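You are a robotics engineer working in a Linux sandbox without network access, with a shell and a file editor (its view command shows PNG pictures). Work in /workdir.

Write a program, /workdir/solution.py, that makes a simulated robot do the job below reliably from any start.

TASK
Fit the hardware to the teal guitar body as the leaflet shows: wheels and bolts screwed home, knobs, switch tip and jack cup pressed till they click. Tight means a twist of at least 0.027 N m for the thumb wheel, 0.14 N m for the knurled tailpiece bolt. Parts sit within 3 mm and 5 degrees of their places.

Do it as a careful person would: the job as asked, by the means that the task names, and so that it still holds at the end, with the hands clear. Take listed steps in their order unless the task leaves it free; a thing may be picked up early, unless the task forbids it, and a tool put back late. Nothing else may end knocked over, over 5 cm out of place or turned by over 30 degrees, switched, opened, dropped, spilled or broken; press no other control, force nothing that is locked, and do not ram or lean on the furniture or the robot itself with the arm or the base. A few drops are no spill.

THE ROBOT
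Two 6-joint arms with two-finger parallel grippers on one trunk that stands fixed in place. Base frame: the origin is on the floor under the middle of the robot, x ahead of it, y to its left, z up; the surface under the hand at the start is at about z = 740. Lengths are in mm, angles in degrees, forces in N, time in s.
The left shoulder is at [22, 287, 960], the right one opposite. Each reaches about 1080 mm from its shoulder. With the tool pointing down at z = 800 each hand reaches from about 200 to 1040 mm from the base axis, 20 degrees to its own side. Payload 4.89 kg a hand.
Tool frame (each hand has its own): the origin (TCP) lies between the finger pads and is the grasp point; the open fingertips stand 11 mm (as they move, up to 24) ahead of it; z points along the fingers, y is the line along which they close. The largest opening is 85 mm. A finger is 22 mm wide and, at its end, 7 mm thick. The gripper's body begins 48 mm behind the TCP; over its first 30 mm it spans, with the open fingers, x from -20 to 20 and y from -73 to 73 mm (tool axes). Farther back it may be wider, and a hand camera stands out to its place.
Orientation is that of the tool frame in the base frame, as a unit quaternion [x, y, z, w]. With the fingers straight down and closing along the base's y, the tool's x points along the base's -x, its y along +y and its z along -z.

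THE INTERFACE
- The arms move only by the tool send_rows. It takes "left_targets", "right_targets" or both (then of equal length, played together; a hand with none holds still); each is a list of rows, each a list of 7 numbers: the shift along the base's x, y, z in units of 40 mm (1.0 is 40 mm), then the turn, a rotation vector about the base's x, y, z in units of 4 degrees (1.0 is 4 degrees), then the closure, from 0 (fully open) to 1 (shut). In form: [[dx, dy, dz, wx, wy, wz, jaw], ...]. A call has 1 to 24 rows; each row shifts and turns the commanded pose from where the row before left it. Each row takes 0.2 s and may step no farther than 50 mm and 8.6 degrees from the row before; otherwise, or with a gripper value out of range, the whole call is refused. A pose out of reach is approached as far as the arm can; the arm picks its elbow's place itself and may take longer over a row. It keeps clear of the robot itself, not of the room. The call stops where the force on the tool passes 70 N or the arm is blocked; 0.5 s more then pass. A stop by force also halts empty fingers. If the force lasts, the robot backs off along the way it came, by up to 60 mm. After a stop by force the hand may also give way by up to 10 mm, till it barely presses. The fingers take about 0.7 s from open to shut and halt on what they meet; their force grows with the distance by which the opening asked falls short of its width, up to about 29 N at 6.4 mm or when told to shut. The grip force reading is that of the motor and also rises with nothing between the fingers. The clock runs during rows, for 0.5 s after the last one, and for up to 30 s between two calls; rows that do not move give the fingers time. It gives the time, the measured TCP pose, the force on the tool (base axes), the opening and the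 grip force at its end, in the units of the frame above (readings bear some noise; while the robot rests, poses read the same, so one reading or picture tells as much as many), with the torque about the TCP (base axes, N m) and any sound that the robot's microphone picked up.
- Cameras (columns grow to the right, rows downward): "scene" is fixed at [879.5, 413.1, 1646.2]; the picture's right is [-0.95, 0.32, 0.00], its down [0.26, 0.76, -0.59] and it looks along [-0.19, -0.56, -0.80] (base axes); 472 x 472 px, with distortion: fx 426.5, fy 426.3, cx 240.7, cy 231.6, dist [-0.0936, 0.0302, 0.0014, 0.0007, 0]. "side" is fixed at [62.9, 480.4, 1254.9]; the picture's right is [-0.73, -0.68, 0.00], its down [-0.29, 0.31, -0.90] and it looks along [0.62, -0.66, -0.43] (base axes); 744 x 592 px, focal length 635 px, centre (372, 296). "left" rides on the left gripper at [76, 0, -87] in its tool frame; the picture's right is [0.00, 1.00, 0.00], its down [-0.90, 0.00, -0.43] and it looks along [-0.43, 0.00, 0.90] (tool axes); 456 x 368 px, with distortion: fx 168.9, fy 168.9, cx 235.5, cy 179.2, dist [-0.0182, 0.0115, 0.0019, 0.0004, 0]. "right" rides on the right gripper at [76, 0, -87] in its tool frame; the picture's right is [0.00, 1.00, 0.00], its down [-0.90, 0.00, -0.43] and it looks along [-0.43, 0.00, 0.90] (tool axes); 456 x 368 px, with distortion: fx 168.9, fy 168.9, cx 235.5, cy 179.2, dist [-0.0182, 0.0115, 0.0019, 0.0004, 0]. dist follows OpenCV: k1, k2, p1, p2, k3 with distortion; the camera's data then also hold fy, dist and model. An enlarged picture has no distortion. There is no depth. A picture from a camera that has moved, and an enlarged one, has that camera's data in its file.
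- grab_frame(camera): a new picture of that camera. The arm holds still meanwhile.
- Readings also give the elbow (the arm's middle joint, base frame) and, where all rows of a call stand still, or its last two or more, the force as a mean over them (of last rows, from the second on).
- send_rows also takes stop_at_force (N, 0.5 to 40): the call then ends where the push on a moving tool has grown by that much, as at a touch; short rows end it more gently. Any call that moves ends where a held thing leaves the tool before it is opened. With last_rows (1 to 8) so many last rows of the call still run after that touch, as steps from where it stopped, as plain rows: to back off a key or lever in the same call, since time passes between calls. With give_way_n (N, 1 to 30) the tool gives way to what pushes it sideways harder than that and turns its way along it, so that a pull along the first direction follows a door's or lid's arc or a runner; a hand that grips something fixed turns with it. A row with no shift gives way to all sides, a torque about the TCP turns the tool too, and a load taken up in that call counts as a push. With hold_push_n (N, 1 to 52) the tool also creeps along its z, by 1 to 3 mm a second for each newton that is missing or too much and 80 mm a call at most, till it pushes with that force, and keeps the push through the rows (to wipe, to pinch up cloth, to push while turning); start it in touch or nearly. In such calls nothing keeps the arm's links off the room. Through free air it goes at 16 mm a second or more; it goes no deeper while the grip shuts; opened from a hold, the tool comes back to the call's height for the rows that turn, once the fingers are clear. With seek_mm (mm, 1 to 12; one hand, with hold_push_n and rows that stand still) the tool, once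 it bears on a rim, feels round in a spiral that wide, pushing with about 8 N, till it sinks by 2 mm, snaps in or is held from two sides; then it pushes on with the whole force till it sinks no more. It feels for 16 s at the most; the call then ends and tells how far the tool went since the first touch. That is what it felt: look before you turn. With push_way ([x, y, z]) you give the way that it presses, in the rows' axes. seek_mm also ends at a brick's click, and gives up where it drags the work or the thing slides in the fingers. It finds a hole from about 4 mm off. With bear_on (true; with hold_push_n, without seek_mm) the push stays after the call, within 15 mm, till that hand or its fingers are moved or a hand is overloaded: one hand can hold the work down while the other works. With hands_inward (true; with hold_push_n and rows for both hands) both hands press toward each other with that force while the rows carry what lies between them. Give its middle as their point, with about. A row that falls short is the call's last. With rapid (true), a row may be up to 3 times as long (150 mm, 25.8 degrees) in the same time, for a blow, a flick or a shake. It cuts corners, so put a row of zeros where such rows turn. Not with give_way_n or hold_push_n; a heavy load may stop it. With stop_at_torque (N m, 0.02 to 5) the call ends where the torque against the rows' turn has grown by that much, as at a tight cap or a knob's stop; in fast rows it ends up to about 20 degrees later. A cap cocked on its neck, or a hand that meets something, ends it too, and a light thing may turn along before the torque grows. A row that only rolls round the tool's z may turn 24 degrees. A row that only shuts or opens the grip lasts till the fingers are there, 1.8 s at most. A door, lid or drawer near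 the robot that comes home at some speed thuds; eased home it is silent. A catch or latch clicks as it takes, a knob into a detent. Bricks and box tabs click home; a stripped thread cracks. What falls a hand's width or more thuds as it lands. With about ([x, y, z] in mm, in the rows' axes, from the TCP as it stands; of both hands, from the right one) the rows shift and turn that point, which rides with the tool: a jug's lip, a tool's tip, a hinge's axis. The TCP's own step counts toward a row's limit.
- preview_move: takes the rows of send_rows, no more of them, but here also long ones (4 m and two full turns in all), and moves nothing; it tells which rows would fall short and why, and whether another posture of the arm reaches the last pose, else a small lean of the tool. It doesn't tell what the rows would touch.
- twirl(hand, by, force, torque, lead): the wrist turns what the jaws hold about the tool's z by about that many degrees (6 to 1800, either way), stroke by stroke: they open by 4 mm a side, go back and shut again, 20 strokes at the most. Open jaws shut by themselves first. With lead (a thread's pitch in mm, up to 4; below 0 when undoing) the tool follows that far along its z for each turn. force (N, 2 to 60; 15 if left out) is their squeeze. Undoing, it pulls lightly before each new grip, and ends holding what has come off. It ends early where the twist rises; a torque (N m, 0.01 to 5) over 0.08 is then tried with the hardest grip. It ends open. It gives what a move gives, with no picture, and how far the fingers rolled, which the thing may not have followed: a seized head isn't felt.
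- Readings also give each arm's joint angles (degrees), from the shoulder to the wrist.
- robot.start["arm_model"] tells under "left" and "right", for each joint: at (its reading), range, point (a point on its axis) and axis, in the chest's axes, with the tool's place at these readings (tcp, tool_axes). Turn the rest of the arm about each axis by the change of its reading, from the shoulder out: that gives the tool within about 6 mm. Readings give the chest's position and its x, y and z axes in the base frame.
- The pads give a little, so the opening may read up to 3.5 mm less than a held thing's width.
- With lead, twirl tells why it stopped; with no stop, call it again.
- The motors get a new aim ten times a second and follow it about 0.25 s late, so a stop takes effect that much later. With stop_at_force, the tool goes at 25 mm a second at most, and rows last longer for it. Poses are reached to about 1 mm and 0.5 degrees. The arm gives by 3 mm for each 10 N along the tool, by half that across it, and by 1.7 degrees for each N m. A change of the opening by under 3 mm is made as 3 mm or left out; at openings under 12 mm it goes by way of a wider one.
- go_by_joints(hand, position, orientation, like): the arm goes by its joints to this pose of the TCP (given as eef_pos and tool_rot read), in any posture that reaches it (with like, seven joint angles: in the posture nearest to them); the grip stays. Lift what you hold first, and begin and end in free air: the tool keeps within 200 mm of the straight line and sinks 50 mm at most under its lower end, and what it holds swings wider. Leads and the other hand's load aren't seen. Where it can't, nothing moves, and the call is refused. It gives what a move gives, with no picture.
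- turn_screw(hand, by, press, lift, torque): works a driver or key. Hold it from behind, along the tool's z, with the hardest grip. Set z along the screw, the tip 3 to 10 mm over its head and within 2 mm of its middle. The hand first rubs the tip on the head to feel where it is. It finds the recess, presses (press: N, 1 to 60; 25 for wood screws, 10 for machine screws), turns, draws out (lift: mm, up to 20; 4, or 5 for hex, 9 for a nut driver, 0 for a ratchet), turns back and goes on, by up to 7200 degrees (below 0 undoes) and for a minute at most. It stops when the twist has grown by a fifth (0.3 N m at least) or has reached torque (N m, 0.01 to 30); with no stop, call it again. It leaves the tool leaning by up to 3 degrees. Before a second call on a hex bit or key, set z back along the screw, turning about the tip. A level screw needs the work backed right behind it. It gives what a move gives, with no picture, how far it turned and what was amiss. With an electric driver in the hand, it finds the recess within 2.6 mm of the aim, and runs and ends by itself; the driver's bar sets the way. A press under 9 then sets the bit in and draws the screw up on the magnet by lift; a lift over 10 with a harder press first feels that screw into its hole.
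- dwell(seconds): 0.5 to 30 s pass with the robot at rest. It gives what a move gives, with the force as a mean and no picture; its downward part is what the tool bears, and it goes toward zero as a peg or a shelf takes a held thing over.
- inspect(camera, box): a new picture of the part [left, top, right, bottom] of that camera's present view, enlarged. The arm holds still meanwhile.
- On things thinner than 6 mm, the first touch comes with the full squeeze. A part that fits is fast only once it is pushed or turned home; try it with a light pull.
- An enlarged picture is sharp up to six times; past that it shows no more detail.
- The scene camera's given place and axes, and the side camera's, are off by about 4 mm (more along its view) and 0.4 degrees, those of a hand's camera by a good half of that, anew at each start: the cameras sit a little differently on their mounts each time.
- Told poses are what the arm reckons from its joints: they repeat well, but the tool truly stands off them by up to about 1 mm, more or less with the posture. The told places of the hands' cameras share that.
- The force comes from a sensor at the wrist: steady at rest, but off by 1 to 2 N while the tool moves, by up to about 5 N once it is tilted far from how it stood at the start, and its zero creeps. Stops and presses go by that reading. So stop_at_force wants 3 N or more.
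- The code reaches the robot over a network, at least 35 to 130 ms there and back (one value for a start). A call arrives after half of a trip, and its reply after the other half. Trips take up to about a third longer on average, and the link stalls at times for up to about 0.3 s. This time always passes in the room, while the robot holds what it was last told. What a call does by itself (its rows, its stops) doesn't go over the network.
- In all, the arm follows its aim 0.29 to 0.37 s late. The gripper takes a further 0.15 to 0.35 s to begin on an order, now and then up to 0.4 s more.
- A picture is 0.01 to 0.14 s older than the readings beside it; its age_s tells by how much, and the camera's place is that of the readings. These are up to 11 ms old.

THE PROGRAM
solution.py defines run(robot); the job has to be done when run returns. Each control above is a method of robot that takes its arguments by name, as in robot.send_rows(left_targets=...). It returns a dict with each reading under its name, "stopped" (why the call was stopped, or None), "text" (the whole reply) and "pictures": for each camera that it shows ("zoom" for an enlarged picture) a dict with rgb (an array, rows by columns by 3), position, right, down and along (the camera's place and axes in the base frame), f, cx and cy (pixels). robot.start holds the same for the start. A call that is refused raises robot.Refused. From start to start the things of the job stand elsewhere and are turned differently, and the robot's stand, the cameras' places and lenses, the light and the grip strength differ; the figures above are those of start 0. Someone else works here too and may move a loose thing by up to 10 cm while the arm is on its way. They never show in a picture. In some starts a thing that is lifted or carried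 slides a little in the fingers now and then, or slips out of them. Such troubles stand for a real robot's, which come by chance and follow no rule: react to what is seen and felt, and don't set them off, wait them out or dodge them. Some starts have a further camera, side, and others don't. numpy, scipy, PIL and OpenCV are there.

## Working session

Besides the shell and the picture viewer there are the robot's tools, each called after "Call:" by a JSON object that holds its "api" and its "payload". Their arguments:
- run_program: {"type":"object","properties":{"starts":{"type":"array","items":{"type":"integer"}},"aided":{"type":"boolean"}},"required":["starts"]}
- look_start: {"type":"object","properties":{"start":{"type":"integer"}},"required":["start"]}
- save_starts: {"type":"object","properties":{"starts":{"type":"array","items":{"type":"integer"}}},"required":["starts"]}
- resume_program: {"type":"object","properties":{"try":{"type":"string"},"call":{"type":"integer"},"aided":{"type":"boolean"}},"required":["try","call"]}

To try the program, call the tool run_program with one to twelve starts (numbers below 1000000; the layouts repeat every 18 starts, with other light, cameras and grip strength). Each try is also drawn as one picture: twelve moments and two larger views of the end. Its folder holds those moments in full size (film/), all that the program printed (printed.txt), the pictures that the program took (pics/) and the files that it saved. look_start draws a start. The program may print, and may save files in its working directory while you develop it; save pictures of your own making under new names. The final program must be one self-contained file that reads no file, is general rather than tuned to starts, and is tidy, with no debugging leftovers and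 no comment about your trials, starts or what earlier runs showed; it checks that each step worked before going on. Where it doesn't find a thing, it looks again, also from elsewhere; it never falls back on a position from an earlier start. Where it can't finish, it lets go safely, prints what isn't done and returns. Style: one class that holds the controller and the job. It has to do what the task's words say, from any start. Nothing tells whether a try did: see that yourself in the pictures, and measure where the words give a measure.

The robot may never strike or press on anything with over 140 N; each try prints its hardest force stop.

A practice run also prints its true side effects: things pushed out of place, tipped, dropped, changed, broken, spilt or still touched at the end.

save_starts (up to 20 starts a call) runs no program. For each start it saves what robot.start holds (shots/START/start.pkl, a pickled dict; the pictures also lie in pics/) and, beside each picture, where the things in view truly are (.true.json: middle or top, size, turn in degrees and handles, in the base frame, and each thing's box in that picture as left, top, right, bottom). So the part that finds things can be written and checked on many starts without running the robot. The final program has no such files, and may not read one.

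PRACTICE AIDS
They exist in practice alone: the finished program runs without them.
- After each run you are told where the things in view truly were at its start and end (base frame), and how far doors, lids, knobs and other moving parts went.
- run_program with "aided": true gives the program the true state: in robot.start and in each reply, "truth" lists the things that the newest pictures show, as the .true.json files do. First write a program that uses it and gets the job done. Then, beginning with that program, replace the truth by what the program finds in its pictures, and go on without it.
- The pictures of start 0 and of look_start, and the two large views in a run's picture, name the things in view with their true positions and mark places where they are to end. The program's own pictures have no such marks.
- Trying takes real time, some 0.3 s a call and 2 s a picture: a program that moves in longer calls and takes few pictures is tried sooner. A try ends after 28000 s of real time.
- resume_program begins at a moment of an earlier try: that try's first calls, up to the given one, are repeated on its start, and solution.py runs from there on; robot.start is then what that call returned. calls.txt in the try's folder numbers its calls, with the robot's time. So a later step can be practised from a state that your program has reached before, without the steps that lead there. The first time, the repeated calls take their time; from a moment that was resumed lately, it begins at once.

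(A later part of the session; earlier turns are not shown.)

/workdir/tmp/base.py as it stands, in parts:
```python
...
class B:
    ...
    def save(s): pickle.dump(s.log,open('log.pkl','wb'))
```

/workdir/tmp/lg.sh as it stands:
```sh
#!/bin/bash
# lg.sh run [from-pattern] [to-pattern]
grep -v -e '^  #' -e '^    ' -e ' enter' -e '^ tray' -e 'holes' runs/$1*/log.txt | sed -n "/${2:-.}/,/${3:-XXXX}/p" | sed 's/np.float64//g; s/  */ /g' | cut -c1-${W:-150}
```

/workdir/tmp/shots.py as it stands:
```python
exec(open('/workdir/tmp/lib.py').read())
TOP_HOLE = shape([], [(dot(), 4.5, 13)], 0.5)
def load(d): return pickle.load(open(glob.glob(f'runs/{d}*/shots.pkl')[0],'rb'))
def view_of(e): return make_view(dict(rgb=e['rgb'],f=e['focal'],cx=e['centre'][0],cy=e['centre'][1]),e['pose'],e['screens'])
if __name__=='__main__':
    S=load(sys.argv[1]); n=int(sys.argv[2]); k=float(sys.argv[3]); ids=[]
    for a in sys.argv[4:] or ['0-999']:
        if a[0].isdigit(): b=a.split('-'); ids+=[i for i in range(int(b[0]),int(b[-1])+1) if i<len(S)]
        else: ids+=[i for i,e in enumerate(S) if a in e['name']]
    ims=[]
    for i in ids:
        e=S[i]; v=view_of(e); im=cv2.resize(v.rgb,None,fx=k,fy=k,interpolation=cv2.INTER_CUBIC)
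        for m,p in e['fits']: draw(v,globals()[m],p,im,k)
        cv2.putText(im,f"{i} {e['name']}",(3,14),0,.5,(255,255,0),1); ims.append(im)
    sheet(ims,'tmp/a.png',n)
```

```bash
cd /workdir; for r in 302 309; do echo "--- $r"; W=125 tmp/lg.sh 039_start$r "step tailpiece bolt 0" | grep -v -e '\] body' -e survey -e 'on site' -e '=== step' | head -26; done
```

```text
--- 302
 plan left [0. 0. 0.] [894.47 119.33 790.37] 34.0 True 0.0
[21] sight tailpiece bolt [0.34 0.34 0.29] 0.0 0.78
 DROPPED tailpiece bolt [767.4 -32.2 865.5]
 TROUBLE dropped on purpose
[27] examine tailpiece bolt [787.67 1.21 800.44] 180.0 0.38 0.52 1.47
 plan right [0. 0. 0.] [787.67 1.21 809.52] 34.0 False 180.0
[28] sight tailpiece bolt [0.31 0. 0.01] 180.0 0.55
[29] hold tailpiece bolt [-0.23 -0. 0.09] [-0.5 0.46 -0. ] 0.57
 plan right [0. 0. 0.] [865.26 -28.92 809.59] 34.0 False 180.0
[30] sight tailpiece bolt [-0.29 -0.02 0.01] 180.0 0.53
[31] hold tailpiece bolt [-0.53 0.69 -0.02] [0.91 0.75 0. ] 0.58
 plan right [0. 0. 0.] [860.22 -83.91 809.59] 34.0 False 180.0
[32] sight tailpiece bolt [ 0.41 -0.8 -0.01] 180.0 0.49
[33] hold tailpiece bolt [-0.42 -0.3 0.05] [-1.03 0.36 -0. ] 0.56
 plan right [0. 0. 0.] [865.26 -28.92 809.59] 34.0 False 180.0
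[34] sight tailpiece bolt [ 0.25 -0.53 -0.03] 180.0 0.53
[35] hold tailpiece bolt [-0.54 -0.26 0.08] [-0.95 0.37 -0. ] 0.59
 plan right [0. 0. 0.] [860.22 -83.91 809.59] 34.0 False 180.0
[36] sight tailpiece bolt [-0.19 -0.25 0.05] 180.0 0.51
[37] hold tailpiece bolt [-0.37 0.56 0.08] [ 0.69 0.25 -0. ] 0.56
 TROUBLE there is no good hold on it
 plan right [0. 0. 0.] [865.26 -28.92 809.59] 34.0 False 180.0
[42] sight tailpiece bolt [-0.28 0.01 0.05] 180.0 0.54
[43] hold tailpiece bolt [-0.71 0.03 0.09] [-0.38 0.84 0. ] 0.58
 plan right [0. 0. 0.] [860.04 -83.8 809.59] 34.0 False 180.0
[44] sight tailpiece bolt [ 0.02 -0.08 0.04] 180.0 0.47
--- 309
 plan left [ 0. -5. 0.] [892.51 19.57 791.2 ] 34.0 True 0.0
[19] sight tailpiece bolt [ 0.67 -0.09 0.3 ] 0.0 0.69
 DROPPED tailpiece bolt [ 736.7 -164.7 872. ]
 TROUBLE dropped on purpose
[25] examine tailpiece bolt [ 748.6 -148.88 800.59] 180.0 0.36 0.49 1.49
 plan right [-90. 0. 0.] [ 748.6 -148.88 809.68] 34.0 False 180.0
[26] sight tailpiece bolt [-0.11 0.01 0.08] 180.0 0.44
[27] hold tailpiece bolt [-0.69 -0.22 0.4 ] [-0.35 0.8 0. ] 0.57
 plan right [0. 0. 0.] [ 770.04 -101.95 809.59] 34.0 False 180.0
[28] sight tailpiece bolt [ 0.57 0.27 -0.07] 180.0 0.5
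[29] hold tailpiece bolt [-0.66 -0.12 0.44] [-0.3 0.95 0. ] 0.58
 plan right [0. 0. 0.] [ 805. -112.08 809.59] 34.0 False 180.0
[30] sight tailpiece bolt [-0.66 0.3 -0.06] 180.0 0.51
[31] hold tailpiece bolt [-0.84 -0.32 0.43] [-0.6 0.65 0. ] 0.59
 plan right [0. 0. 0.] [ 770.04 -101.95 809.59] 34.0 False 180.0
[32] sight tailpiece bolt [-0.79 0.12 -0.03] 180.0 0.5
[33] hold tailpiece bolt [-1.05 -0.2 0.46] [-0.45 0.9 -0. ] 0.58
 plan right [0. 0. 0.] [ 805. -112.08 809.59] 34.0 False 180.0
[34] sight tailpiece bolt [-0.03 -0.24 -0.11] 180.0 0.51
[35] hold tailpiece bolt [-0.53 0.35 0.39] [ 0.53 0.43 -0. ] 0.6
 TROUBLE there is no good hold on it
 plan right [0. 0. 0.] [ 770.04 -101.95 809.59] 34.0 False 180.0
[39] sight tailpiece bolt [-0.41 0.16 -0. ] 180.0 0.52
[40] hold tailpiece bolt [-0.92 0.14 0.39] [0.2 0.54 0. ] 0.6
 plan right [0. 0. 0.] [ 804.76 -111.93 809.59] 34.0 False 180.0
[41] sight tailpiece bolt [-0.12 -0.27 -0.05] 180.0 0.51
```

```bash
cd /workdir; cat tmp/t1.py tmp/t15.py; cat src/10_geometry.py | sed -n 1,126p
```

```text
exec(open('/workdir/tmp/off.py').read())
import time
def show(s,part,site):
    t=time.time(); pl=s.plan(part,site,False)
    if pl is None: print('  ',part.model.name,part.pose[:3,3],round(lean(part.pose)),'NONE',round(time.time()-t,1)); return None,None
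    ih=gripped(part,pl.tool); g=s.delivery(pl.hand,s.terrain(part),SimpleNamespace(model=part.model,in_hand=ih,width=pl.width),pl.goals)
    print('  ',part.model.name,middle_of(part.model,part.pose).round(),round(lean(part.pose)),'->',pl.hand,tool_angles(pl.tool).round(),round(pl.opening),pl.final,(inv(s.body)@g)[:3,3].round(),round(lean(g)),'gap',round(apply(g,part.model.points)[:,2].min()-785,1),tool_angles(g@inv(ih)).round(),round(time.time()-t,1),'s')
    return pl,g
def chain(s,part,site):
    for k in range(4):
        pl,g=show(s,part,site)
        if pl is None or pl.final: break
        part.pose=g
        if play(part.model,g)==FREE_PLAY:
            part.pose=shifted(resting(part.model,0 if lean(g)<60 else 90,heading(g[:3,0])),(*middle_of(part.model,g)[:2],785))
if __name__=='__main__':
  for r in ():
    s=snap(f'019_start{r}',step='switch tip'); print(r)
    chain(s,[p for p in s.loose if p.model is TIP][0],s.body@frame((*SWITCH,0)))
  for r in ('022_start87','022_start86'):
    for name,m in (('pickup',PICKUP),('bridge',BRIDGE),('tailpiece',TAILPIECE)):
      for tilt in m.rests[1:]:
        s=snap(r,step=name); part=[p for p in s.loose if p.model is m][0]; print(r,tilt)
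        part.pose=shifted(resting(m,tilt,heading(part.pose[:3,0])),part.pose[:3,3])
        chain(s,part,s.body@frame((*[at for mm,at,_ in STEPS if mm is m][0],0)))
exec(open('/workdir/tmp/t1.py').read().split("if __name__")[0])
from multiprocessing import Pool
import io,contextlib
def job(d):
    r=d[5:]; out=io.StringIO()
    with contextlib.redirect_stdout(out):
        call=min(int(f.split('_')[-1][:-4]) for f in glob.glob(d+'/snap_*.pkl'))
        s=snap(r,call); s.hand='right'
        for h in HANDS: s.aim[h]=s.home(h)
        for model,at,_ in STEPS:
            ps=[p for p in s.loose if p.model is model]; site=s.body@frame((*at,0))
            if not ps: print('   NONE missing',model.name); s.fitted.append(((*at,model.seat),model)); continue
            p=min(ps,key=lambda p:norm((p.pose-site)[:2,3])); chain(s,p,site); s.loose=[q for q in s.loose if q is not p]; s.fitted.append(((*at,model.seat),model))
    L=out.getvalue().splitlines()
    return r,len(L),[l for l in L if 'NONE' in l]
if __name__=='__main__':
    ds=[d for d in sorted(sum((glob.glob('runs/'+a+'*') for a in sys.argv[1:]),[])) if glob.glob(d+'/snap_*.pkl')]
    for r in Pool(2).imap(job,ds): print(*r,flush=True)
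"""Fits the hardware to the teal guitar body in the leaflet's order.

Lengths are mm and angles degrees. A pose is a 4 x 4 matrix in the base frame.
"""
import itertools
from contextlib import suppress
from functools import lru_cache
from types import SimpleNamespace

import cv2
import numpy as np
from scipy.optimize import least_squares
from scipy.spatial import ConvexHull
from scipy.spatial.transform import Rotation

UP = np.array([0.0, 0.0, 1.0])
inv = np.linalg.inv
norm = np.linalg.norm


# ---------------------------------------------------------------- geometry

def frame(place=(0, 0, 0), turn=(0, 0, 0)):
    """Pose from a place and a rotation vector."""
    pose = np.eye(4)
    pose[:3, :3] = cv2.Rodrigues(np.radians(np.asarray(turn, float)))[0]
    pose[:3, 3] = place
    return pose


def upright(place, yaw=0.0):
    """Pose at a place, turned about the vertical."""
    return frame(place, (0, 0, yaw))


def tool_pose(place, yaw=0.0, tilt=0.0):
    """Fingers down, closing level; a positive tilt lifts the hand's camera."""
    return upright(place, yaw) @ frame(turn=(0, 180 + tilt, 0))


def tool_angles(pose):
    """Yaw, tilt and sideways lean of a tool pose."""
    return Rotation.from_matrix(pose[:3, :3] @ np.diag([-1.0, 1.0, -1.0])).as_euler("ZYX", degrees=True)


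def shifted(pose, shift):
    return frame(shift) @ pose


def raised(pose, height):
    return shifted(pose, UP * height)


def swivelled(pose, point, yaw):
    """The pose turned about the upright through one of its points."""
    pivot = apply(pose, point)
    return upright(pivot, yaw) @ shifted(pose, -pivot)


def apply(pose, points):
    return np.asarray(points, float) @ pose[:3, :3].T + pose[:3, 3]


def turn_between(start, end):
    """Rotation vector, in base axes, that takes one pose's axes to another's."""
    return Rotation.from_matrix(end[:3, :3] @ start[:3, :3].T).as_rotvec(degrees=True)


def heading(vector):
    """Direction of a vector as seen from above."""
    return np.degrees(np.arctan2(vector[1], vector[0]))


def lean(pose):
    """Angle between a pose's z and the vertical."""
    return np.degrees(np.arccos(np.clip(pose[2, 2], -1, 1)))


def wrap(angle, period=360):
    return (angle + period / 2) % period - period / 2


def unit(vectors):
    return vectors / np.maximum(norm(vectors, axis=-1, keepdims=True), 1e-9)


def arm_chain(model, angles):
    """Tool pose, joint points and joint axes, in the chest's axes, at these joint angles."""
    moved, points, axes = np.eye(4), [], []
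    for point, axis, change in zip(model["point"], model["axis"], np.subtract(angles, model["at"])):
        points.append(apply(moved, point))
        axes.append(moved[:3, :3] @ axis)
        moved = moved @ frame(point, np.multiply(axis, change)) @ frame(np.negative(point))
    tool = frame(model["tcp"])
    tool[:3, :3] = np.transpose(model["tool_axes"])
    return moved @ tool, np.array(points), np.array(axes)


def arm_solve(model, target):
    """Joint angles and joint points for a tool pose in the chest's axes, or None."""
    angles = np.array(model["at"], float)
    low, high = np.transpose(model["range"])
    for _ in range(40):
        tool, points, axes = arm_chain(model, angles)
        error = np.r_[target[:3, 3] - tool[:3, 3], np.radians(turn_between(tool, target)) * 200]
        if norm(error) < 0.5:
            return angles, points
        jacobian = np.c_[np.cross(axes, tool[:3, 3] - points), axes * 200].T
        step = np.degrees(np.linalg.solve(jacobian.T @ jacobian + 30 * np.eye(len(angles)), jacobian.T @ error))
        angles = np.clip(angles + step * min(1, 30 / abs(step).max()), low, high)
    return None


def middle_of(model, pose):
    return apply(pose, UP * model.height / 2)


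def gripped(part, tool):
    """Pose of a part in the tool's frame once the fingers have squared and centred it."""
    pose = inv(tool) @ part.pose
    if not part.model.long:
        pose = pose @ upright((0, 0, 0), heading(pose[1]) - 90)
    across = max((side * pose[:3, k] for k in (1, 2) for side in (-1, 1)), key=lambda axis: axis[1])
    turn = unit(np.cross(across, (0, 1, 0))) * np.degrees(np.arccos(min(across[1], 1)))
    middle = middle_of(part.model, pose)
    return frame(middle * (1, 0, 1), turn) @ shifted(pose, -middle)
```

```bash
cd /workdir; W=135 tmp/lg.sh 039_start303 "step tailpiece bolt 0" | grep -v -e '\] body' -e survey -e '=== step' | head -48; echo; W=135 tmp/lg.sh 039_start308 "step switch ring 0" | grep -v -e '\] body' -e survey -e 'on site' -e '=== step' | head -22;  W=135 tmp/lg.sh 039_start304 "step tailpiece bolt 0" | grep -e DROP -e exam -e plan -e TROUB | grep -v purpose
```

```text
 plan right [0. 0. 0.] [694.68 -79.13 790.36] 34.0 True 0.0
[19] sight tailpiece bolt [ 0.46 -0.02 0.24] 0.0 0.71
 DROPPED tailpiece bolt [ 532.2 -273. 871.6]
 TROUBLE dropped on purpose
[21] on site tailpiece bolt [ 1.75 -0.81 -10.25] -0.0 0.28
[22] on site tailpiece bolt [ -0.7 4.79 -10.43] -0.0 0.33
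[23] on site tailpiece [ 1.03 0.38 -1.19] -0.22 0.67
[26] examine tailpiece bolt [ 513.51 -194.91 800.36] 164.14 0.11 0.0 0.75
[29] examine tailpiece bolt [ 537.36 -261.24 797.4 ] 33.4 0.6 0.7 1.06
[31] examine tailpiece bolt [ 239.95 -273.3 750.41] 90.93 0.0 0.0 0.85
[34] examine tailpiece bolt [ 537.25 -262.2 798.63] 30.3 0.58 0.67 1.11
[36] examine tailpiece bolt [ 733.91 -189.68 757.98] 102.87 0.0 0.34 0.89
[43] examine tailpiece bolt [ 638.09 -581.92 800.19] 92.13 0.0 0.0 0.77
[47] examine tailpiece bolt [428.1 283.09 750.93] 103.64 0.12 0.0 0.98
[50] examine tailpiece bolt [702.31 283.1 750.29] 79.53 0.05 0.0 0.93
 plan left [0. 0. 0.] [694.56 -29.06 790.32] 34.0 True 0.0
[51] sight tailpiece bolt [ 0.42 -0.47 0.31] 0.0 0.68
[52] hold tailpiece bolt [0.01 0.03 0.1 ] [-0.28 0.05 0. ] 0.65
[53] site [0.84 0.43 0.05] -0.0 0.91
 foot tailpiece bolt 6.24
 foot again tailpiece bolt 6.14
[54] hold tailpiece bolt [-0.1 -0.11 0.05] [-0.11 0.07 0. ] 0.64
[55] site [0.62 0.86 0.06] -0.0 0.93
 foot tailpiece bolt 6.09
 foot again tailpiece bolt 5.79
[56] hold tailpiece bolt [ 0.02 -0.03 0.04] [-0.06 -0.05 0. ] 0.64
[57] site [0.73 0.6 0.07] -0.0 0.91
 foot tailpiece bolt 6.23
 foot again tailpiece bolt 5.93
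[58] hold tailpiece bolt [ 0.14 0.11 -0.03] [ 0.18 -0.2 0. ] 0.72
 TROUBLE it does not go onto its site
[60] on site tailpiece bolt [ 0.72 -0.77 -7.87] 0.0 0.26
[61] on site tailpiece bolt [-1.28 -4.4 -9.29] 0.0 0.36
[62] on site tailpiece [ 1.09 0.76 -1.27] 0.0 0.64
[65] examine tailpiece bolt [ 340.82 -113.79 747.81] 75.0 0.0 0.0 0.87
[68] examine tailpiece bolt [ 237.77 -273.21 749.9 ] 89.75 0.0 0.0 0.76
[75] examine tailpiece bolt [ 562.27 -747.93 771.21] 56.62 0.07 0.32 0.78
[78] examine tailpiece bolt [ 645.63 -570.23 795.49] 107.47 0.0 0.0 0.8
[81] examine tailpiece bolt [ 712.82 -437.83 750.8 ] 75.0 0.0 0.0 0.79
[84] examine tailpiece bolt [428.37 288.47 750.35] 103.69 0.04 0.0 1.01
[86] examine tailpiece bolt [562.87 206.13 751.33] 99.25 0.04 0.36 0.84
[89] examine tailpiece bolt [702.44 283.81 749.2 ] 79.78 0.01 0.0 0.97
[91] examine tailpiece bolt [779.07 235.43 750.06] 98.98 0.02 0.32 0.83
 plan left [0. 0. 0.] [ 570.02 -202.04 832.39] 34.0 True 0.0
[92] sight tailpiece bolt [ 0.62 -0.43 0.18] 0.0 0.66
[93] hold tailpiece bolt [-0.02 0.21 0.1 ] [ 0.11 -0.01 -0. ] 0.63
[94] site [1.16 0.72 0.06] 0.0 0.88
 foot tailpiece bolt 6.47

 plan right [-45. 0. 0.] [731.79 145.38 784.83] 49.0 True 0.0
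[96] sight switch ring [-1.3 -0.16 -0.37] 0.0 0.95
 TROUBLE the fingers met something
[101] examine switch ring [746.07 157.39 763.31] 19.82 0.86 0.91 1.74
 plan right [43.12 -0.18 0. ] [747.97 159.17 785.55] 49.0 True 0.0
[102] sight switch ring [-1.05 0.14 -0.35] 19.94 0.94
 TROUBLE the fingers did not close on it
[107] examine switch ring [744.88 162.89 762.03] 15.14 0.88 0.91 1.78
[109] examine tailpiece bolt [550.48 184.82 752.19] 104.01 0.0 0.0 1.34
[111] examine tailpiece bolt [550.51 194.63 752.29] 104.26 0.0 0.0 1.32
 plan right [45.21 0.14 0. ] [745.37 163.38 784.1 ] 49.0 True 0.0
[112] sight switch ring [-1.23 0.1 -0.43] 15.19 0.94
 TROUBLE the fingers did not close on it
[117] examine switch ring [749.91 159.98 761.51] 13.77 0.85 0.89 1.8
 plan right [40.96 -1.23 0. ] [750.03 160.08 783.59] 49.0 True 0.0
[118] sight switch ring [-1.04 -0.02 -0.06] 14.29 0.95
 TROUBLE the fingers did not close on it
[123] examine switch ring [750.38 159.51 761.84] 14.23 0.9 0.92 1.79
[125] examine tailpiece bolt [546.48 326.7 746.41] 69.99 0.0 0.0 0.87
 plan right [33.46 -0.77 0. ] [750.66 159.69 783.92] 49.0 True 0.0
[126] sight switch ring [-0.93 0.12 -0.28] 14.46 0.92
 TROUBLE the fingers did not close on it
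 plan left [0. 0. 0.] [794.09 120.64 790.37] 34.0 True 0.0
 DROPPED tailpiece bolt [638.5 -64.5 870.9]
[28] examine switch tip [649.95 73.55 745.66] 84.0 0.44 0.63 1.21
[30] examine switch tip [611.61 7.47 792.73] 166.74 0.12 0.0 1.15
[32] examine tailpiece bolt [679.72 -13.56 792.18] 73.51 0.54 0.64 1.11
[34] examine switch tip [676.63 -16.82 794.1 ] 39.36 0.2 0.39 0.97
[36] examine tailpiece bolt [432.34 -85.79 747.74] 75.0 0.01 0.0 0.76
[39] examine tailpiece bolt [679.91 -13.25 792.07] 75.0 0.49 0.56 1.01
[41] examine switch tip [ 335.28 -187.03 748.88] 59.33 0.01 0.0 0.95
[44] examine switch tip [673.24 -20.91 793.43] 154.42 0.18 0.37 1.15
[46] examine switch tip [813.62 -8.81 774.99] 102.35 0.01 0.5 1.01
[49] examine switch tip [497.17 51.51 747.1 ] 80.47 0.17 0.31 0.99
[51] examine switch tip [312.18 93.47 750.09] 74.52 0.0 0.0 0.95
[54] examine tailpiece bolt [678.84 -12.5 792.87] 75.0 0.56 0.64 1.15
[56] examine switch tip [648.84 74.23 745.62] 84.0 0.49 0.65 1.07
 plan left [ 38.31 -40. -0. ] [661.32 -26.34 812.76] 34.0 False 0.0
 plan left [0. 0. 0.] [670.02 -2.68 832.39] 34.0 True 0.0
 plan left [0. 0. 0.] [587.43 217.64 767.42] 37.5 True 0.0
 DROPPED orange knob [575.8 -73.3 846.3]
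[69] examine switch tip [650.04 73.4 745.03] 84.0 0.42 0.59 1.34
[72] examine orange knob [580.54 2.7 793.14] 0.0 0.61 0.69 1.31
 plan right [0. 0. 0.] [580.54 2.7 812.6 ] 37.5 True 0.0
 plan right [0. 0. 0.] [499.82 118.62 767.53] 37.5 True 0.0
 DROPPED black knob [581.6 -51.6 850.5]
[83] examine black knob [551.86 8.39 792.86] 0.0 0.62 0.68 1.24
 plan right [30. -0. -0.] [551.86 8.39 812.32] 37.5 True 0.0
 plan right [0. 0. 0.] [631.02 146.02 784.72] 49.0 True 0.0
 DROPPED switch ring [642.3 105.2 848.2]
[94] examine switch ring [630.83 184.62 756.6 ] 0.0 0.82 0.88 1.88
 plan right [-45. 0. 0.] [630.83 184.62 779.2 ] 49.0 True 0.0
 TROUBLE the arm was stopped (stopped in row 2 (right hand): the held thing left the tool; the commanded pose is now the measured one)
[102] examine switch ring [ 632.46 -349.8 785.41] 100.33 0.02 0.69 1.4
[104] examine switch ring [ 632.45 -340.09 784.78] 101.04 0.01 0.0 1.38
[106] examine switch ring [ 632.45 -316.59 784. ] 100.36 0.0 0.58 1.36
[109] examine switch ring [ 755.23 -337.83 790.04] 11.79 0.86 0.89 1.6
 plan right [-63.08 11.79 0. ] [ 755.69 -338.74 809.65] 49.0 True 0.0
 plan right [-82.39 0. 0. ] [649.38 78.33 764.44] 26.0 False 84.0
 plan right [119.98 55. 0. ] [661.35 11.61 809.04] 26.0 False 0.0
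 plan right [0. 0. 0.] [669.55 -2.6 815.89] 26.0 True 0.0
 DROPPED switch tip [ 754.3 -320.7 856. ]
[124] examine switch tip [ 781.24 -311.51 789.81] 84.0 0.56 0.69 1.75
 plan right [ 3.78 -0. -0. ] [ 786.21 -311.18 809.22] 26.0 False 84.0
 plan right [120.07 55. 0. ] [ 631.3 -195.57 809.04] 26.0 False 0.0
 plan right [0. 0. 0.] [ 639.52 -209.78 815.89] 26.0 True 0.0
 plan right [0. 0. 0.] [733.9 120.77 784.02] 42.0 True 0.0
 DROPPED tumbling jack cup [756.07 -45.77 841.54]
[139] examine jack cup [716.43 -0. 796.95] 72.0 0.42 0.51 1.06
[141] examine jack cup [699.35 38.9 798.97] 69.93 0.01 0.0 0.77
[144] examine jack cup [716.35 -0.06 797.06] 72.0 0.43 0.54 1.19
[151] examine jack cup [ 738.73 -318.78 796.07] 180.0 0.13 0.0 0.85
[154] examine jack cup [879.77 437.93 751.16] 164.9 0.07 0.0 0.83
[157] examine jack cup [ 583.66 -298.26 797.41] 100.62 0.0 0.0 0.99
[159] examine jack cup [ 549.58 -353.04 776.43] 13.29 0.01 0.0 0.97
 plan left [-38.1 -45. 0. ] [704.75 9.04 810.18] 42.0 False 0.0
 plan left [0. 0. 0.] [704.78 -13.03 821.1 ] 42.0 True 0.0
```

```bash
cd /workdir; python tmp/shots.py 039_start303 4 0.62 21 29 34 53 && cp tmp/a.png tmp/b.png; python tmp/shots.py 039_start308 4 0.62 96 101 102 107 112 118 126; python -c "
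from PIL import Image
a=Image.open('tmp/a.png');b=Image.open('tmp/b.png');b=b.crop((0,0,b.width,260))
c=Image.new('RGB',(max(a.width,b.width),260+500));c.paste(b,(0,0));c.paste(a.crop((0,0,a.width,245)),(0,260));c.paste(a.crop((0,a.height//2,a.width,a.height//2+245)),(0,510));c.save('tmp/a.png')"; grep -n "" runs/039_start308/log.txt | sed -n '/\[96\] sight/,/TROUBLE/p;/\[102\] sight/,/TROUBLE/p;/\[112\] sight/,/TROUBLE/p' | cut -c1-170; grep -n "" runs/039_start304/log.txt | sed -n '/\[95\] sight/,/TROUBLE/p' | cut -c1-150
```

```text
559:[96] sight switch ring [-1.3  -0.16 -0.37] 0.0 0.95
560:  #445 t863/1 r 2  [730.3, 145.3, 798.9] [-44.9, -0.1, -0.2] F[0.6, 0.7, 0.0] Tz0.01 w48.8 g0.0 
561:  #446 t865/2 r 5 {'stop_at_force': 5} [730.2, 145.1, 784.8] [-44.9, -0.1, -0.2] F[0.8, 0.7, 0.2] Tz0.01 w48.8 g0.1 
562:  #447 t867/2 r 1  [731.3, 145.5, 791.4] [-45.2, -0.0, 0.3] F[-2.1, -2.4, 10.2] Tz0.02 w6.8 g34.6 
563:  #448 t870/4 r 1  [731.9, 146.7, 795.3] [-45.2, 0.1, 0.8] F[0.9, 0.8, -0.1] Tz0.01 w14.0 g0.1 
564:  #449 t871/1 r 4 {'stop_at_force': 5} [731.4, 145.5, 789.1] [-45.2, 0.2, 0.5] F[0.2, 1.4, 1.4] Tz0.02 w14.0 g0.6 stopped in row 3 (rightF's lin
565: TROUBLE the fingers met something
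588:[102] sight switch ring [-1.05  0.14 -0.35] 19.94 0.94
589:  #468 t920/1 r 2  [746.6, 158.5, 799.7] [43.0, 0.0, -0.1] F[0.8, 1.3, 0.5] Tz0.02 w49.2 g0.1 
590:  #469 t922/2 r 5 {'stop_at_force': 5} [747.1, 158.9, 785.9] [43.0, 0.0, -0.1] F[0.8, 0.5, 0.1] Tz0.0 w49.2 g0.1 
591:  #470 t924/2 r 1  [747.1, 158.9, 787.0] [43.0, 0.0, -0.1] F[1.0, 1.2, 3.1] Tz0.01 w0.0 g25.2 
592:  #471 t925/2 r 1  [746.5, 158.9, 785.7] [43.0, 0.0, -0.1] F[0.6, 1.2, -0.2] Tz0.01 w49.2 g0.1 
593: TROUBLE the fingers did not close on it
626:[112] sight switch ring [-1.23  0.1  -0.43] 15.19 0.94
627:  #498 t1002/1 r 2  [744.2, 163.0, 798.3] [45.3, 0.3, -0.0] F[0.3, 0.9, 0.4] Tz0.01 w49.2 g0.0 
628:  #499 t1004/2 r 5 {'stop_at_force': 5} [744.1, 163.4, 784.3] [45.3, 0.3, -0.0] F[0.2, 0.6, -0.4] Tz0.01 w49.2 g0.1 
629:  #500 t1005/2 r 1  [744.6, 163.7, 786.5] [45.3, 0.3, -0.0] F[1.7, 1.2, 3.0] Tz0.01 w0.0 g25.2 
630:  #501 t1007/2 r 1  [745.0, 163.0, 786.9] [45.3, 0.2, -0.2] F[2.1, 0.1, 4.8] Tz0.01 w5.2 g1.2 
631:  #502 t1008/2 r 1 {'stop_at_force': 5} [745.1, 163.0, 787.1] [45.3, 0.3, -0.1] F[1.4, 0.6, 1.3] Tz0.0 w4.4 g0.7 stopped in row 1 (rightF's lin
632:  #503 t1009/2 r 1  [744.0, 163.0, 787.1] [45.3, 0.2, -0.2] F[1.1, 0.0, 0.6] Tz0.01 w4.0 g0.3 
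633:  #504 t1010/2 r 1  [744.0, 163.0, 787.1] [45.3, 0.3, -0.0] F[0.7, 0.2, -0.1] Tz0.01 w0.0 g22.4 
634:  #505 t1012/2 r 1  [744.0, 163.0, 787.4] [45.3, 0.3, -0.0] F[0.7, 0.8, -0.5] Tz0.0 w48.8 g0.1 
635: TROUBLE the fingers did not close on it
526:[95] sight switch ring [ 1.18 -0.4   0.87] 0.0 0.9
527:  #405 t817/2 r 2  [632.9, 183.5, 794.1] [-44.9, 0.2, -0.1] F[-0.6, 0.3, 0.8] Tz0.02 w49.7 g0.0 
528:  #406 t818/2 r 1  [632.9, 183.6, 793.9] [-44.9, 0.2, -0.1] F[-0.9, 0.3, 0.5] Tz0.02 w38.5 g0.0 
529:  #407 t819/1 r 2  [632.7, 183.8, 788.2] [-44.9, 0.2, -0.1] F[-0.6, 0.3, 0.1] Tz0.01 w38.5 g0.1 
530:    off [ 0.69 -0.42  0.12] [0.09 0.21 0.08]
531:  #408 t821/1 r 5 {'stop_at_force': 5} [632.9, 183.7, 779.0] [-44.9, 0.2, -0.1] F[0.0, 0.1, 0.5] Tz0.02 w38.5 g0.2 stopped in row 5 (rightF's lin
532:  #409 t822/1 r 1  [633.1, 184.0, 778.8] [-44.9, 0.1, -0.0] F[-2.2, -1.5, 13.3] Tz0.02 w39.2 g2.6 
533:  #410 t823/3 r 1  [633.0, 184.2, 779.4] [-44.9, 0.0, 0.0] F[-1.5, -2.6, 14.4] Tz0.05 w33.5 g2.6 
534:  #411 t825/2 r 1  [632.9, 184.2, 779.4] [-44.9, 0.0, 0.0] F[-3.6, -0.8, 15.9] Tz0.0 w33.5 g20.6 
535:  #412 t826/3 r 1  [632.9, 184.1, 779.5] [-44.9, 0.0, 0.0] F[-2.4, -0.2, 15.0] Tz0.02 w33.5 g41.9 
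536:  #413 t827/3 r 4  [633.0, 184.3, 796.4] [-44.9, 0.0, 0.0] F[-1.2, 0.1, -1.1] Tz0.01 w33.5 g42.3 
537:  #414 t833/11 r 24  [753.3, -310.2, 847.5] [-1.0, 0.0, 0.1] F[-1.1, 0.6, -0.4] Tz0.02 w33.5 g42.0 
538:  #415 t834/2 r 2  [755.8, -320.9, 847.6] [-0.1, -0.1, 0.0] F[-0.4, 0.0, 0.6] Tz0.01 w33.5 g41.6 
539:    off [ 0.68 -0.09 -0.42] [-0.   -0.11 -0.07]
540:    slid [-0.02  0.22  1.82] [ 4.58 -0.52  0.02] 0.84 0.83
541:[96] hold switch ring [0.41 0.24 1.17] [ 4.43 -1.23 -0.01] 0.83
542:[97] site [ 0.67  0.68 -0.05] 0.0 0.64
543:  #418 t836/2 r 3  [744.3, -319.4, 831.6] [-0.2, 1.4, -4.2] F[-0.5, 0.2, -0.2] Tz0.02 w11.2 g1.8 stopped in row 2 (right hand): the held thing lef
544: TROUBLE the arm was stopped (stopped in row 2 (right hand): the held thing left the tool; the commanded pose is now the measured one)
```

View /workdir/tmp/a.png

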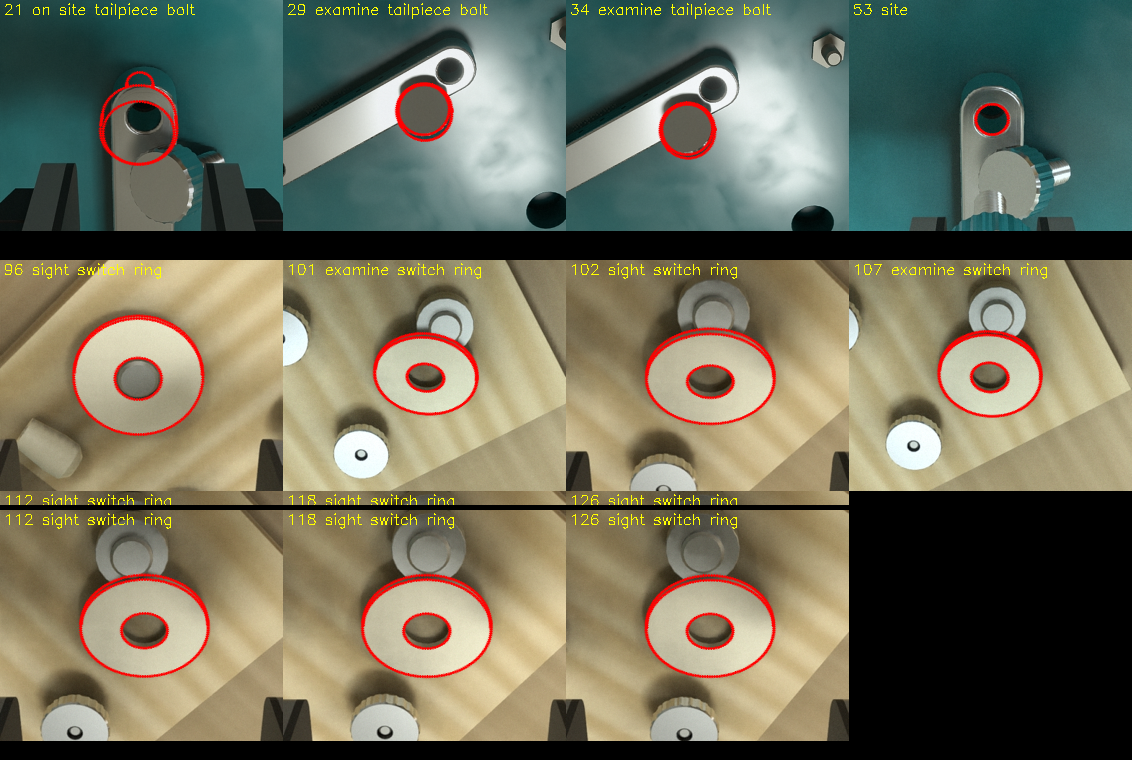

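```bash
cd /workdir; diff -r tmp/src_035 src | grep '^[<>]' | cut -c1-150; for r in runs/03[239]_*; do grep -A4 "sight switch ring" $r/log.txt | grep -v off | awk -v r=$(basename $r) 'NR==1{s=$0} NR==3{a=$0} NR==4{print r, substr(s,22,24), "|", a, "|", $0}' | sed 's/{[^}]*}//g; s/#[0-9]* t[0-9/]* [lr] [0-9]//g; s/  */ /g; s/Tz[-0-9.]* //g' | cut -c1-200; done; for r in runs/03[23]_*; do grep -h "hold switch ring" $r/log.txt | cut -c1-80; done
```

```text
<     width=35, floors=[-2, 0.3], hold=2, entry=7, release=4.5, seat=0)
>     rests=(0, 90), width=35, floors=[-2, 1.2], hold=2, entry=7, release=4.5, seat=0)
<         for tilt in range(-45, 56, 5) if not shift or part.model.long else range(-20, 21, 5):
>         shallow = depth < 1
>         for tilt in [0] if shallow else range(-20, 21, 5) if shift and not part.model.long else range(-45, 56, 5):
<             yield SimpleNamespace(tool=tool, width=width, span=span, awry=skew or shift, cost=cost)
>             yield SimpleNamespace(tool=tool, width=width, span=span, shallow=shallow, awry=skew or shift, cost=cost)
<                 return SimpleNamespace(hand=hand, tool=grasp.tool, width=grasp.width, opening=opening,
<                                        goals=goals, final=plain)
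>                 return SimpleNamespace(**vars(grasp), hand=hand, opening=opening, goals=goals, final=plain)
<         terrain = self.terrain(part)
<         if lean(part.pose) < 10 and (plan := self.way_to(part, terrain, site_goals(part.model, site), True, near)):
>         terrain, direct = self.terrain(part), lean(part.pose) < (45 if part.model is RING else 10)
>         if direct and (plan := self.way_to(part, terrain, site_goals(part.model, site), True, near)):
<             if (norm(turn_between(expected, part.pose)) < 6
<                     and self.room_for(self.terrain(part), raised(plan.tool, 0.5), plan.width, plan.opening)):
>             shift, turn = norm((part.pose - expected)[:3, 3]), norm(turn_between(expected, part.pose))
>             if (shift < 0.7 and turn < 1
>                     or turn < 6 and self.room_for(self.terrain(part), raised(plan.tool, 0.5), plan.width, plan.opening)):
<     def close_on(self, part, plan):
<         """Comes down on a part and shuts the fingers on it, once more if they had to turn it first."""
<         hand, tool = self.hand, plan.tool
<         self.failed.append(tool)
<         self.move(hand, raised(tool, 30), raised(tool, 14), stride=25)
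>     def reach_down(self, tool, beyond=0):
>         """Lowers the open fingers round a part; tells whether they touched down."""
>         touched = self.sink(tool[2, 3] - beyond, 3.5, 5)
>         if touched and self.pose(self.hand)[2, 3] > tool[2, 3] + 3.5:
>             raise Trouble("the fingers met something")
>         return touched
> 
>     def pinch(self, plan):
>         """Shuts the fingers on a part, once more if they had to turn it first; gives their opening."""
>         hand = self.hand
<             if self.sink(tool[2, 3], 3.5, 5):
<                 if self.pose(hand)[2, 3] > tool[2, 3] + 3.5:
<                     raise Trouble("the fingers met something")
>             if self.reach_down(plan.tool):
<                 break
>                 return width
> 
>     def scrape(self, plan):
>         """Shuts the fingers on a very flat part, slowly and with their tips pressed down, lest they ride over it."""
>         self.set_jaws(plan.width + 3.5)
>         self.move(self.hand, raised(plan.tool, 8), still=1)
>         if self.reach_down(plan.tool, 7):
>             self.rise(-7)
>         for gap in (-0.5, -4):
>             self.set_jaws(plan.width + gap)
>         return self.set_jaws(0)
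> 
>     def close_on(self, part, plan):
>         """Comes down on a part and grips it."""
>         hand = self.hand
>         self.failed.append(plan.tool)
>         self.move(hand, raised(plan.tool, 30), raised(plan.tool, 14), stride=25)
>         width = self.scrape(plan) if plan.shallow else self.pinch(plan)
032_start216 g [-0.07 0.54 -0.12] 0. | [681.8, 145.4, 784.7] [30.1, 0.1, -0.1] F[0.8, 0.1, 0.1] w49.3 g0.0 | [681.7, 145.4, 784.9] [30.1, -0.1, 0.2] F[0.9, 0.4, 0.0] w34.7 g41.0 
032_start217 g [0.06 0.75 0.15] 0.0 0 | [681.0, -3.4, 784.7] [-0.2, 0.0, 0.1] F[0.3, -0.4, 0.5] w49.0 g0.1 | [681.0, -3.3, 784.8] [-0.2, 0.0, 0.1] F[0.2, -0.5, 0.9] w34.7 g33.7 
032_start219 g [-0.04 1.3 0.04] 0. | [731.9, 45.3, 785.0] [-0.1, -0.0, -0.2] F[0.5, 0.2, 1.7] w48.8 g0.1 | [731.9, 45.3, 785.0] [-0.1, -0.0, -0.2] F[0.8, 0.6, 1.2] w34.7 g35.6 
032_start221 g [-0.19 -0.73 -0.04] 0. | [581.7, 95.1, 785.0] [0.2, -0.0, 0.1] F[-0.5, 0.5, 0.7] w48.7 g0.1 | [581.8, 95.2, 785.0] [0.2, -0.0, 0.1] F[-0.4, 0.5, 1.2] w34.7 g42.4 
032_start223 ng [0.24 0.09 0.48] 0.0 | [681.7, -4.7, 785.2] [-0.0, 0.1, -0.3] F[1.0, 0.3, -0.1] w48.8 g0.1 | [681.7, -4.7, 785.3] [-0.0, 0.1, -0.3] F[0.9, 0.6, -0.2] w34.8 g40.6 
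032_start225 g [-0.4 -0.34 0.33] 0. | [732.2, 94.5, 784.8] [0.0, 0.0, 0.1] F[-0.1, -0.4, -0.1] w49.0 g0.1 | [732.2, 94.6, 785.0] [0.0, 0.0, 0.1] F[-0.1, -0.4, -0.3] w34.9 g28.0 
032_start228 g [-0.37 0.57 0.11] 0. | [581.5, 45.1, 785.1] [0.0, 0.1, 0.0] F[0.5, 0.2, 1.4] w48.9 g0.1 | [581.5, 45.1, 785.1] [0.0, 0.1, 0.0] F[0.4, -0.1, 1.0] w34.9 g35.4 
032_start229 g [ 0.04 -0.59 0.2 ] 0. | [631.6, 144.8, 785.5] [-30.1, 0.1, -0.1] F[-0.7, -0.2, 1.1] w49.2 g0.2 | [631.6, 144.8, 785.5] [-30.1, 0.1, -0.1] F[-0.5, 0.0, 1.3] w34.6 g36.6 
032_start230 g [ 0.37 -1.35 0.25] 0. | [732.0, 144.7, 784.9] [0.0, 0.1, 0.1] F[-0.4, -0.5, 0.0] w49.3 g0.1 | [731.9, 144.7, 785.0] [0.0, 0.1, 0.1] F[-0.6, -0.4, 0.1] w34.7 g42.4 
032_start231 g [ 0.44 -0.35 -0.16] 0. | [531.3, -54.6, 784.4] [0.1, -0.1, -0.0] F[-0.2, 0.4, 0.3] w49.0 g0.1 | [532.1, -55.2, 784.4] [0.0, 0.1, 0.1] F[0.0, 0.8, 0.6] w34.7 g32.8 
032_start232 g [-0.46 -0.19 -0.06] 0. | [631.7, 145.5, 784.0] [0.1, 0.0, -0.1] F[0.6, 0.4, -0.3] w49.0 g0.1 | [631.7, 145.5, 784.1] [0.1, 0.0, -0.1] F[0.8, 0.0, -0.2] w35.0 g37.1 
033_start234 g [-1.46 -0.17 0.36] 0. | [681.4, 145.2, 785.1] [29.9, -0.1, 0.2] F[-0.3, 0.9, 0.5] w49.2 g0.1 | [681.4, 145.2, 785.1] [29.9, -0.1, 0.2] F[-0.1, 0.7, 0.5] w34.8 g37.0 
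033_start235 g [-0.09 0.63 0.08] 0. | [682.3, -4.2, 784.6] [-0.1, 0.2, -0.0] F[-0.5, -1.2, 0.5] w48.8 g0.1 | [682.3, -4.2, 784.4] [-0.1, 0.2, -0.0] F[-0.7, -0.7, 1.2] w34.8 g28.5 
033_start236 g [0.03 2.09 0.11] 0.0 0 | [731.9, 145.7, 785.1] [-44.9, -0.1, 0.1] F[0.1, -0.4, 0.3] w49.0 g0.1 | [731.9, 145.7, 785.1] [-44.9, 0.1, -0.0] F[0.0, -0.3, 0.5] w33.4 g33.5 
033_start237 g [0.01 0.71 0.33] 0.0 0 | [732.6, 45.5, 784.9] [0.3, 0.2, 0.3] F[-0.4, -0.8, -0.3] w48.8 g0.0 | [732.6, 45.5, 785.1] [0.3, 0.2, 0.3] F[-0.6, -0.5, -0.1] w34.7 g33.2 
033_start238 g [-0.66 -0.19 0.26] 0. | [681.9, 46.3, 784.7] [30.2, 0.2, 0.1] F[0.0, 0.9, 1.6] w48.8 g0.1 | [681.9, 46.3, 784.7] [30.2, 0.2, 0.1] F[0.2, 0.9, 1.7] w34.9 g39.0 
033_start240 g [-0.54 -0.37 0.23] 0. | [681.8, 45.5, 785.0] [0.0, 0.1, 0.0] F[-0.1, 0.5, 0.4] w48.9 g0.0 | [681.8, 45.5, 785.0] [0.0, 0.1, 0.0] F[0.0, 0.8, 0.8] w34.8 g28.0 
033_start242 g [-0.08 0.58 -0.02] 0. | [731.8, 146.3, 785.0] [-0.0, -0.1, 0.2] F[-0.4, 0.3, 0.4] w48.8 g0.0 | [731.8, 146.3, 784.9] [-0.0, -0.1, 0.2] F[-0.5, 0.5, 0.2] w34.8 g33.8 
033_start243 g [ 0.67 -0.28 -0.05] 0. | [733.2, 94.5, 784.9] [0.1, 0.0, 0.0] F[0.0, -0.4, -0.2] w48.8 g0.0 | [733.2, 94.5, 785.0] [-0.3, 0.0, 0.0] F[0.0, -0.3, -0.3] w34.8 g38.9 
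033_start244 g [ 0.53 -0.05 0.08] 0. | [681.9, 145.5, 784.4] [0.1, 0.1, 0.1] F[-0.1, 0.1, 0.6] w49.1 g0.0 | [681.9, 145.6, 784.6] [0.1, 0.1, 0.1] F[0.3, 0.3, 0.9] w34.7 g36.0 
033_start245 ng [-0.14 -0.66 0.28] 0 | [732.5, 144.5, 784.9] [0.1, -0.1, -0.2] F[0.0, 0.2, 0.5] w49.3 g0.0 | [732.5, 144.5, 785.1] [0.1, -0.1, -0.2] F[-0.2, 0.0, 0.7] w34.9 g37.0 
033_start247 g [-0.78 1.07 0.23] 0. | [631.8, 145.6, 784.6] [-14.9, 0.2, -0.0] F[0.1, -0.9, 0.3] w49.3 g0.1 | [631.8, 145.6, 784.5] [-14.9, 0.2, -0.0] F[0.2, -0.9, 0.3] w33.6 g33.1 
033_start251 g [-0.13 -0.54 0.09] 0. | [581.9, 145.5, 784.7] [-0.1, -0.1, 0.1] F[-1.2, 1.3, 0.3] w49.0 g0.1 | [581.9, 145.5, 785.0] [-0.1, -0.1, 0.1] F[-1.3, 1.3, 0.9] w34.9 g39.8 
039_start304 g [ 0.74 -0.98 0.19] 0. | [632.2, 145.0, 785.5] [0.1, -0.2, 0.1] F[-0.6, 0.3, 0.8] w49.0 g0.0 | [632.2, 145.0, 785.4] [0.1, -0.2, 0.1] F[-0.6, 0.4, 0.5] w34.9 g43.7 
039_start308 g [-1.3 -0.16 -0.37] 0. | [730.2, 145.1, 784.8] [-44.9, -0.1, -0.2] F[0.8, 0.7, 0.2] w48.8 g0.1 | [731.3, 145.5, 791.4] [-45.2, -0.0, 0.3] F[-2.1, -2.4, 10.2] w6.8 g34.6 
[88] hold switch ring [0.24 0.39 3.15] [ 1.31 -1.65  0.  ] 0.84
[76] hold switch ring [ 0.01  0.17 -0.26] [-0.12 -0.19  0.  ] 0.83
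[74] hold switch ring [ 0.09  0.21 -0.18] [-0.68 -0.22 -0.  ] 0.9
[88] hold switch ring [-0.08  0.09  0.01] [ 0.57 -0.52 -0.  ] 0.79
[102] hold switch ring [ 0.1  -0.04 -0.34] [ 0.3  -0.17 -0.  ] 0.85
[78] hold switch ring [ 0.24  0.06 -0.12] [-0.72 -0.22 -0.  ] 0.86
[76] hold switch ring [ 0.11 -0.14 -0.  ] [ 0.65 -0.38  0.  ] 0.82
[80] hold switch ring [ 0.17 -0.14 -0.05] [-1.   -0.18  0.01] 0.83
[82] hold switch ring [ 0.21  0.1  -0.45] [ 0.42 -0.16  0.  ] 0.8
[72] hold switch ring [-0.06  0.09  2.51] [-0.95 -0.68  0.  ] 0.89
[92] hold switch ring [ 0.22  0.18 -0.01] [ 1.   -0.28 -0.  ] 0.86
[80] hold switch ring [ 0.14  0.11 -0.12] [ 0.65 -0.41 -0.  ] 0.8
[73] hold switch ring [ 0.23  0.12 -0.18] [ 0.36 -0.23 -0.  ] 0.86
[86] hold switch ring [ 0.31  0.02 -0.21] [ 0.99 -0.06  0.  ] 0.87
[88] hold switch ring [ 0.14  0.15 -0.07] [-0.28 -0.29 -0.  ] 0.79
[78] hold switch ring [ 0.31  0.02 -0.52] [-0.09 -0.09 -0.  ] 0.86
[78] hold switch ring [ 0.04  0.27 -0.31] [ 1.22 -0.25  0.  ] 0.84
[84] hold switch ring [-0.18  0.21  0.14] [ 0.92 -0.2  -0.  ] 0.88
[78] hold switch ring [ 0.39  0.06 -0.02] [ 0.98 -0.13 -0.  ] 0.86
[92] hold switch ring [ 0.16 -0.04  0.11] [ 1.03 -0.29  0.  ] 0.87
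[203] hold switch ring [ 0.1   0.05 -0.24] [-0.7  -0.23 -0.  ] 0.86
[90] hold switch ring [ 0.03  0.24 -0.17] [ 1.42 -0.14  0.  ] 0.79
[89] hold switch ring [ 0.27 -0.03 -0.14] [ 0.33 -0.2   0.  ] 0.87
```

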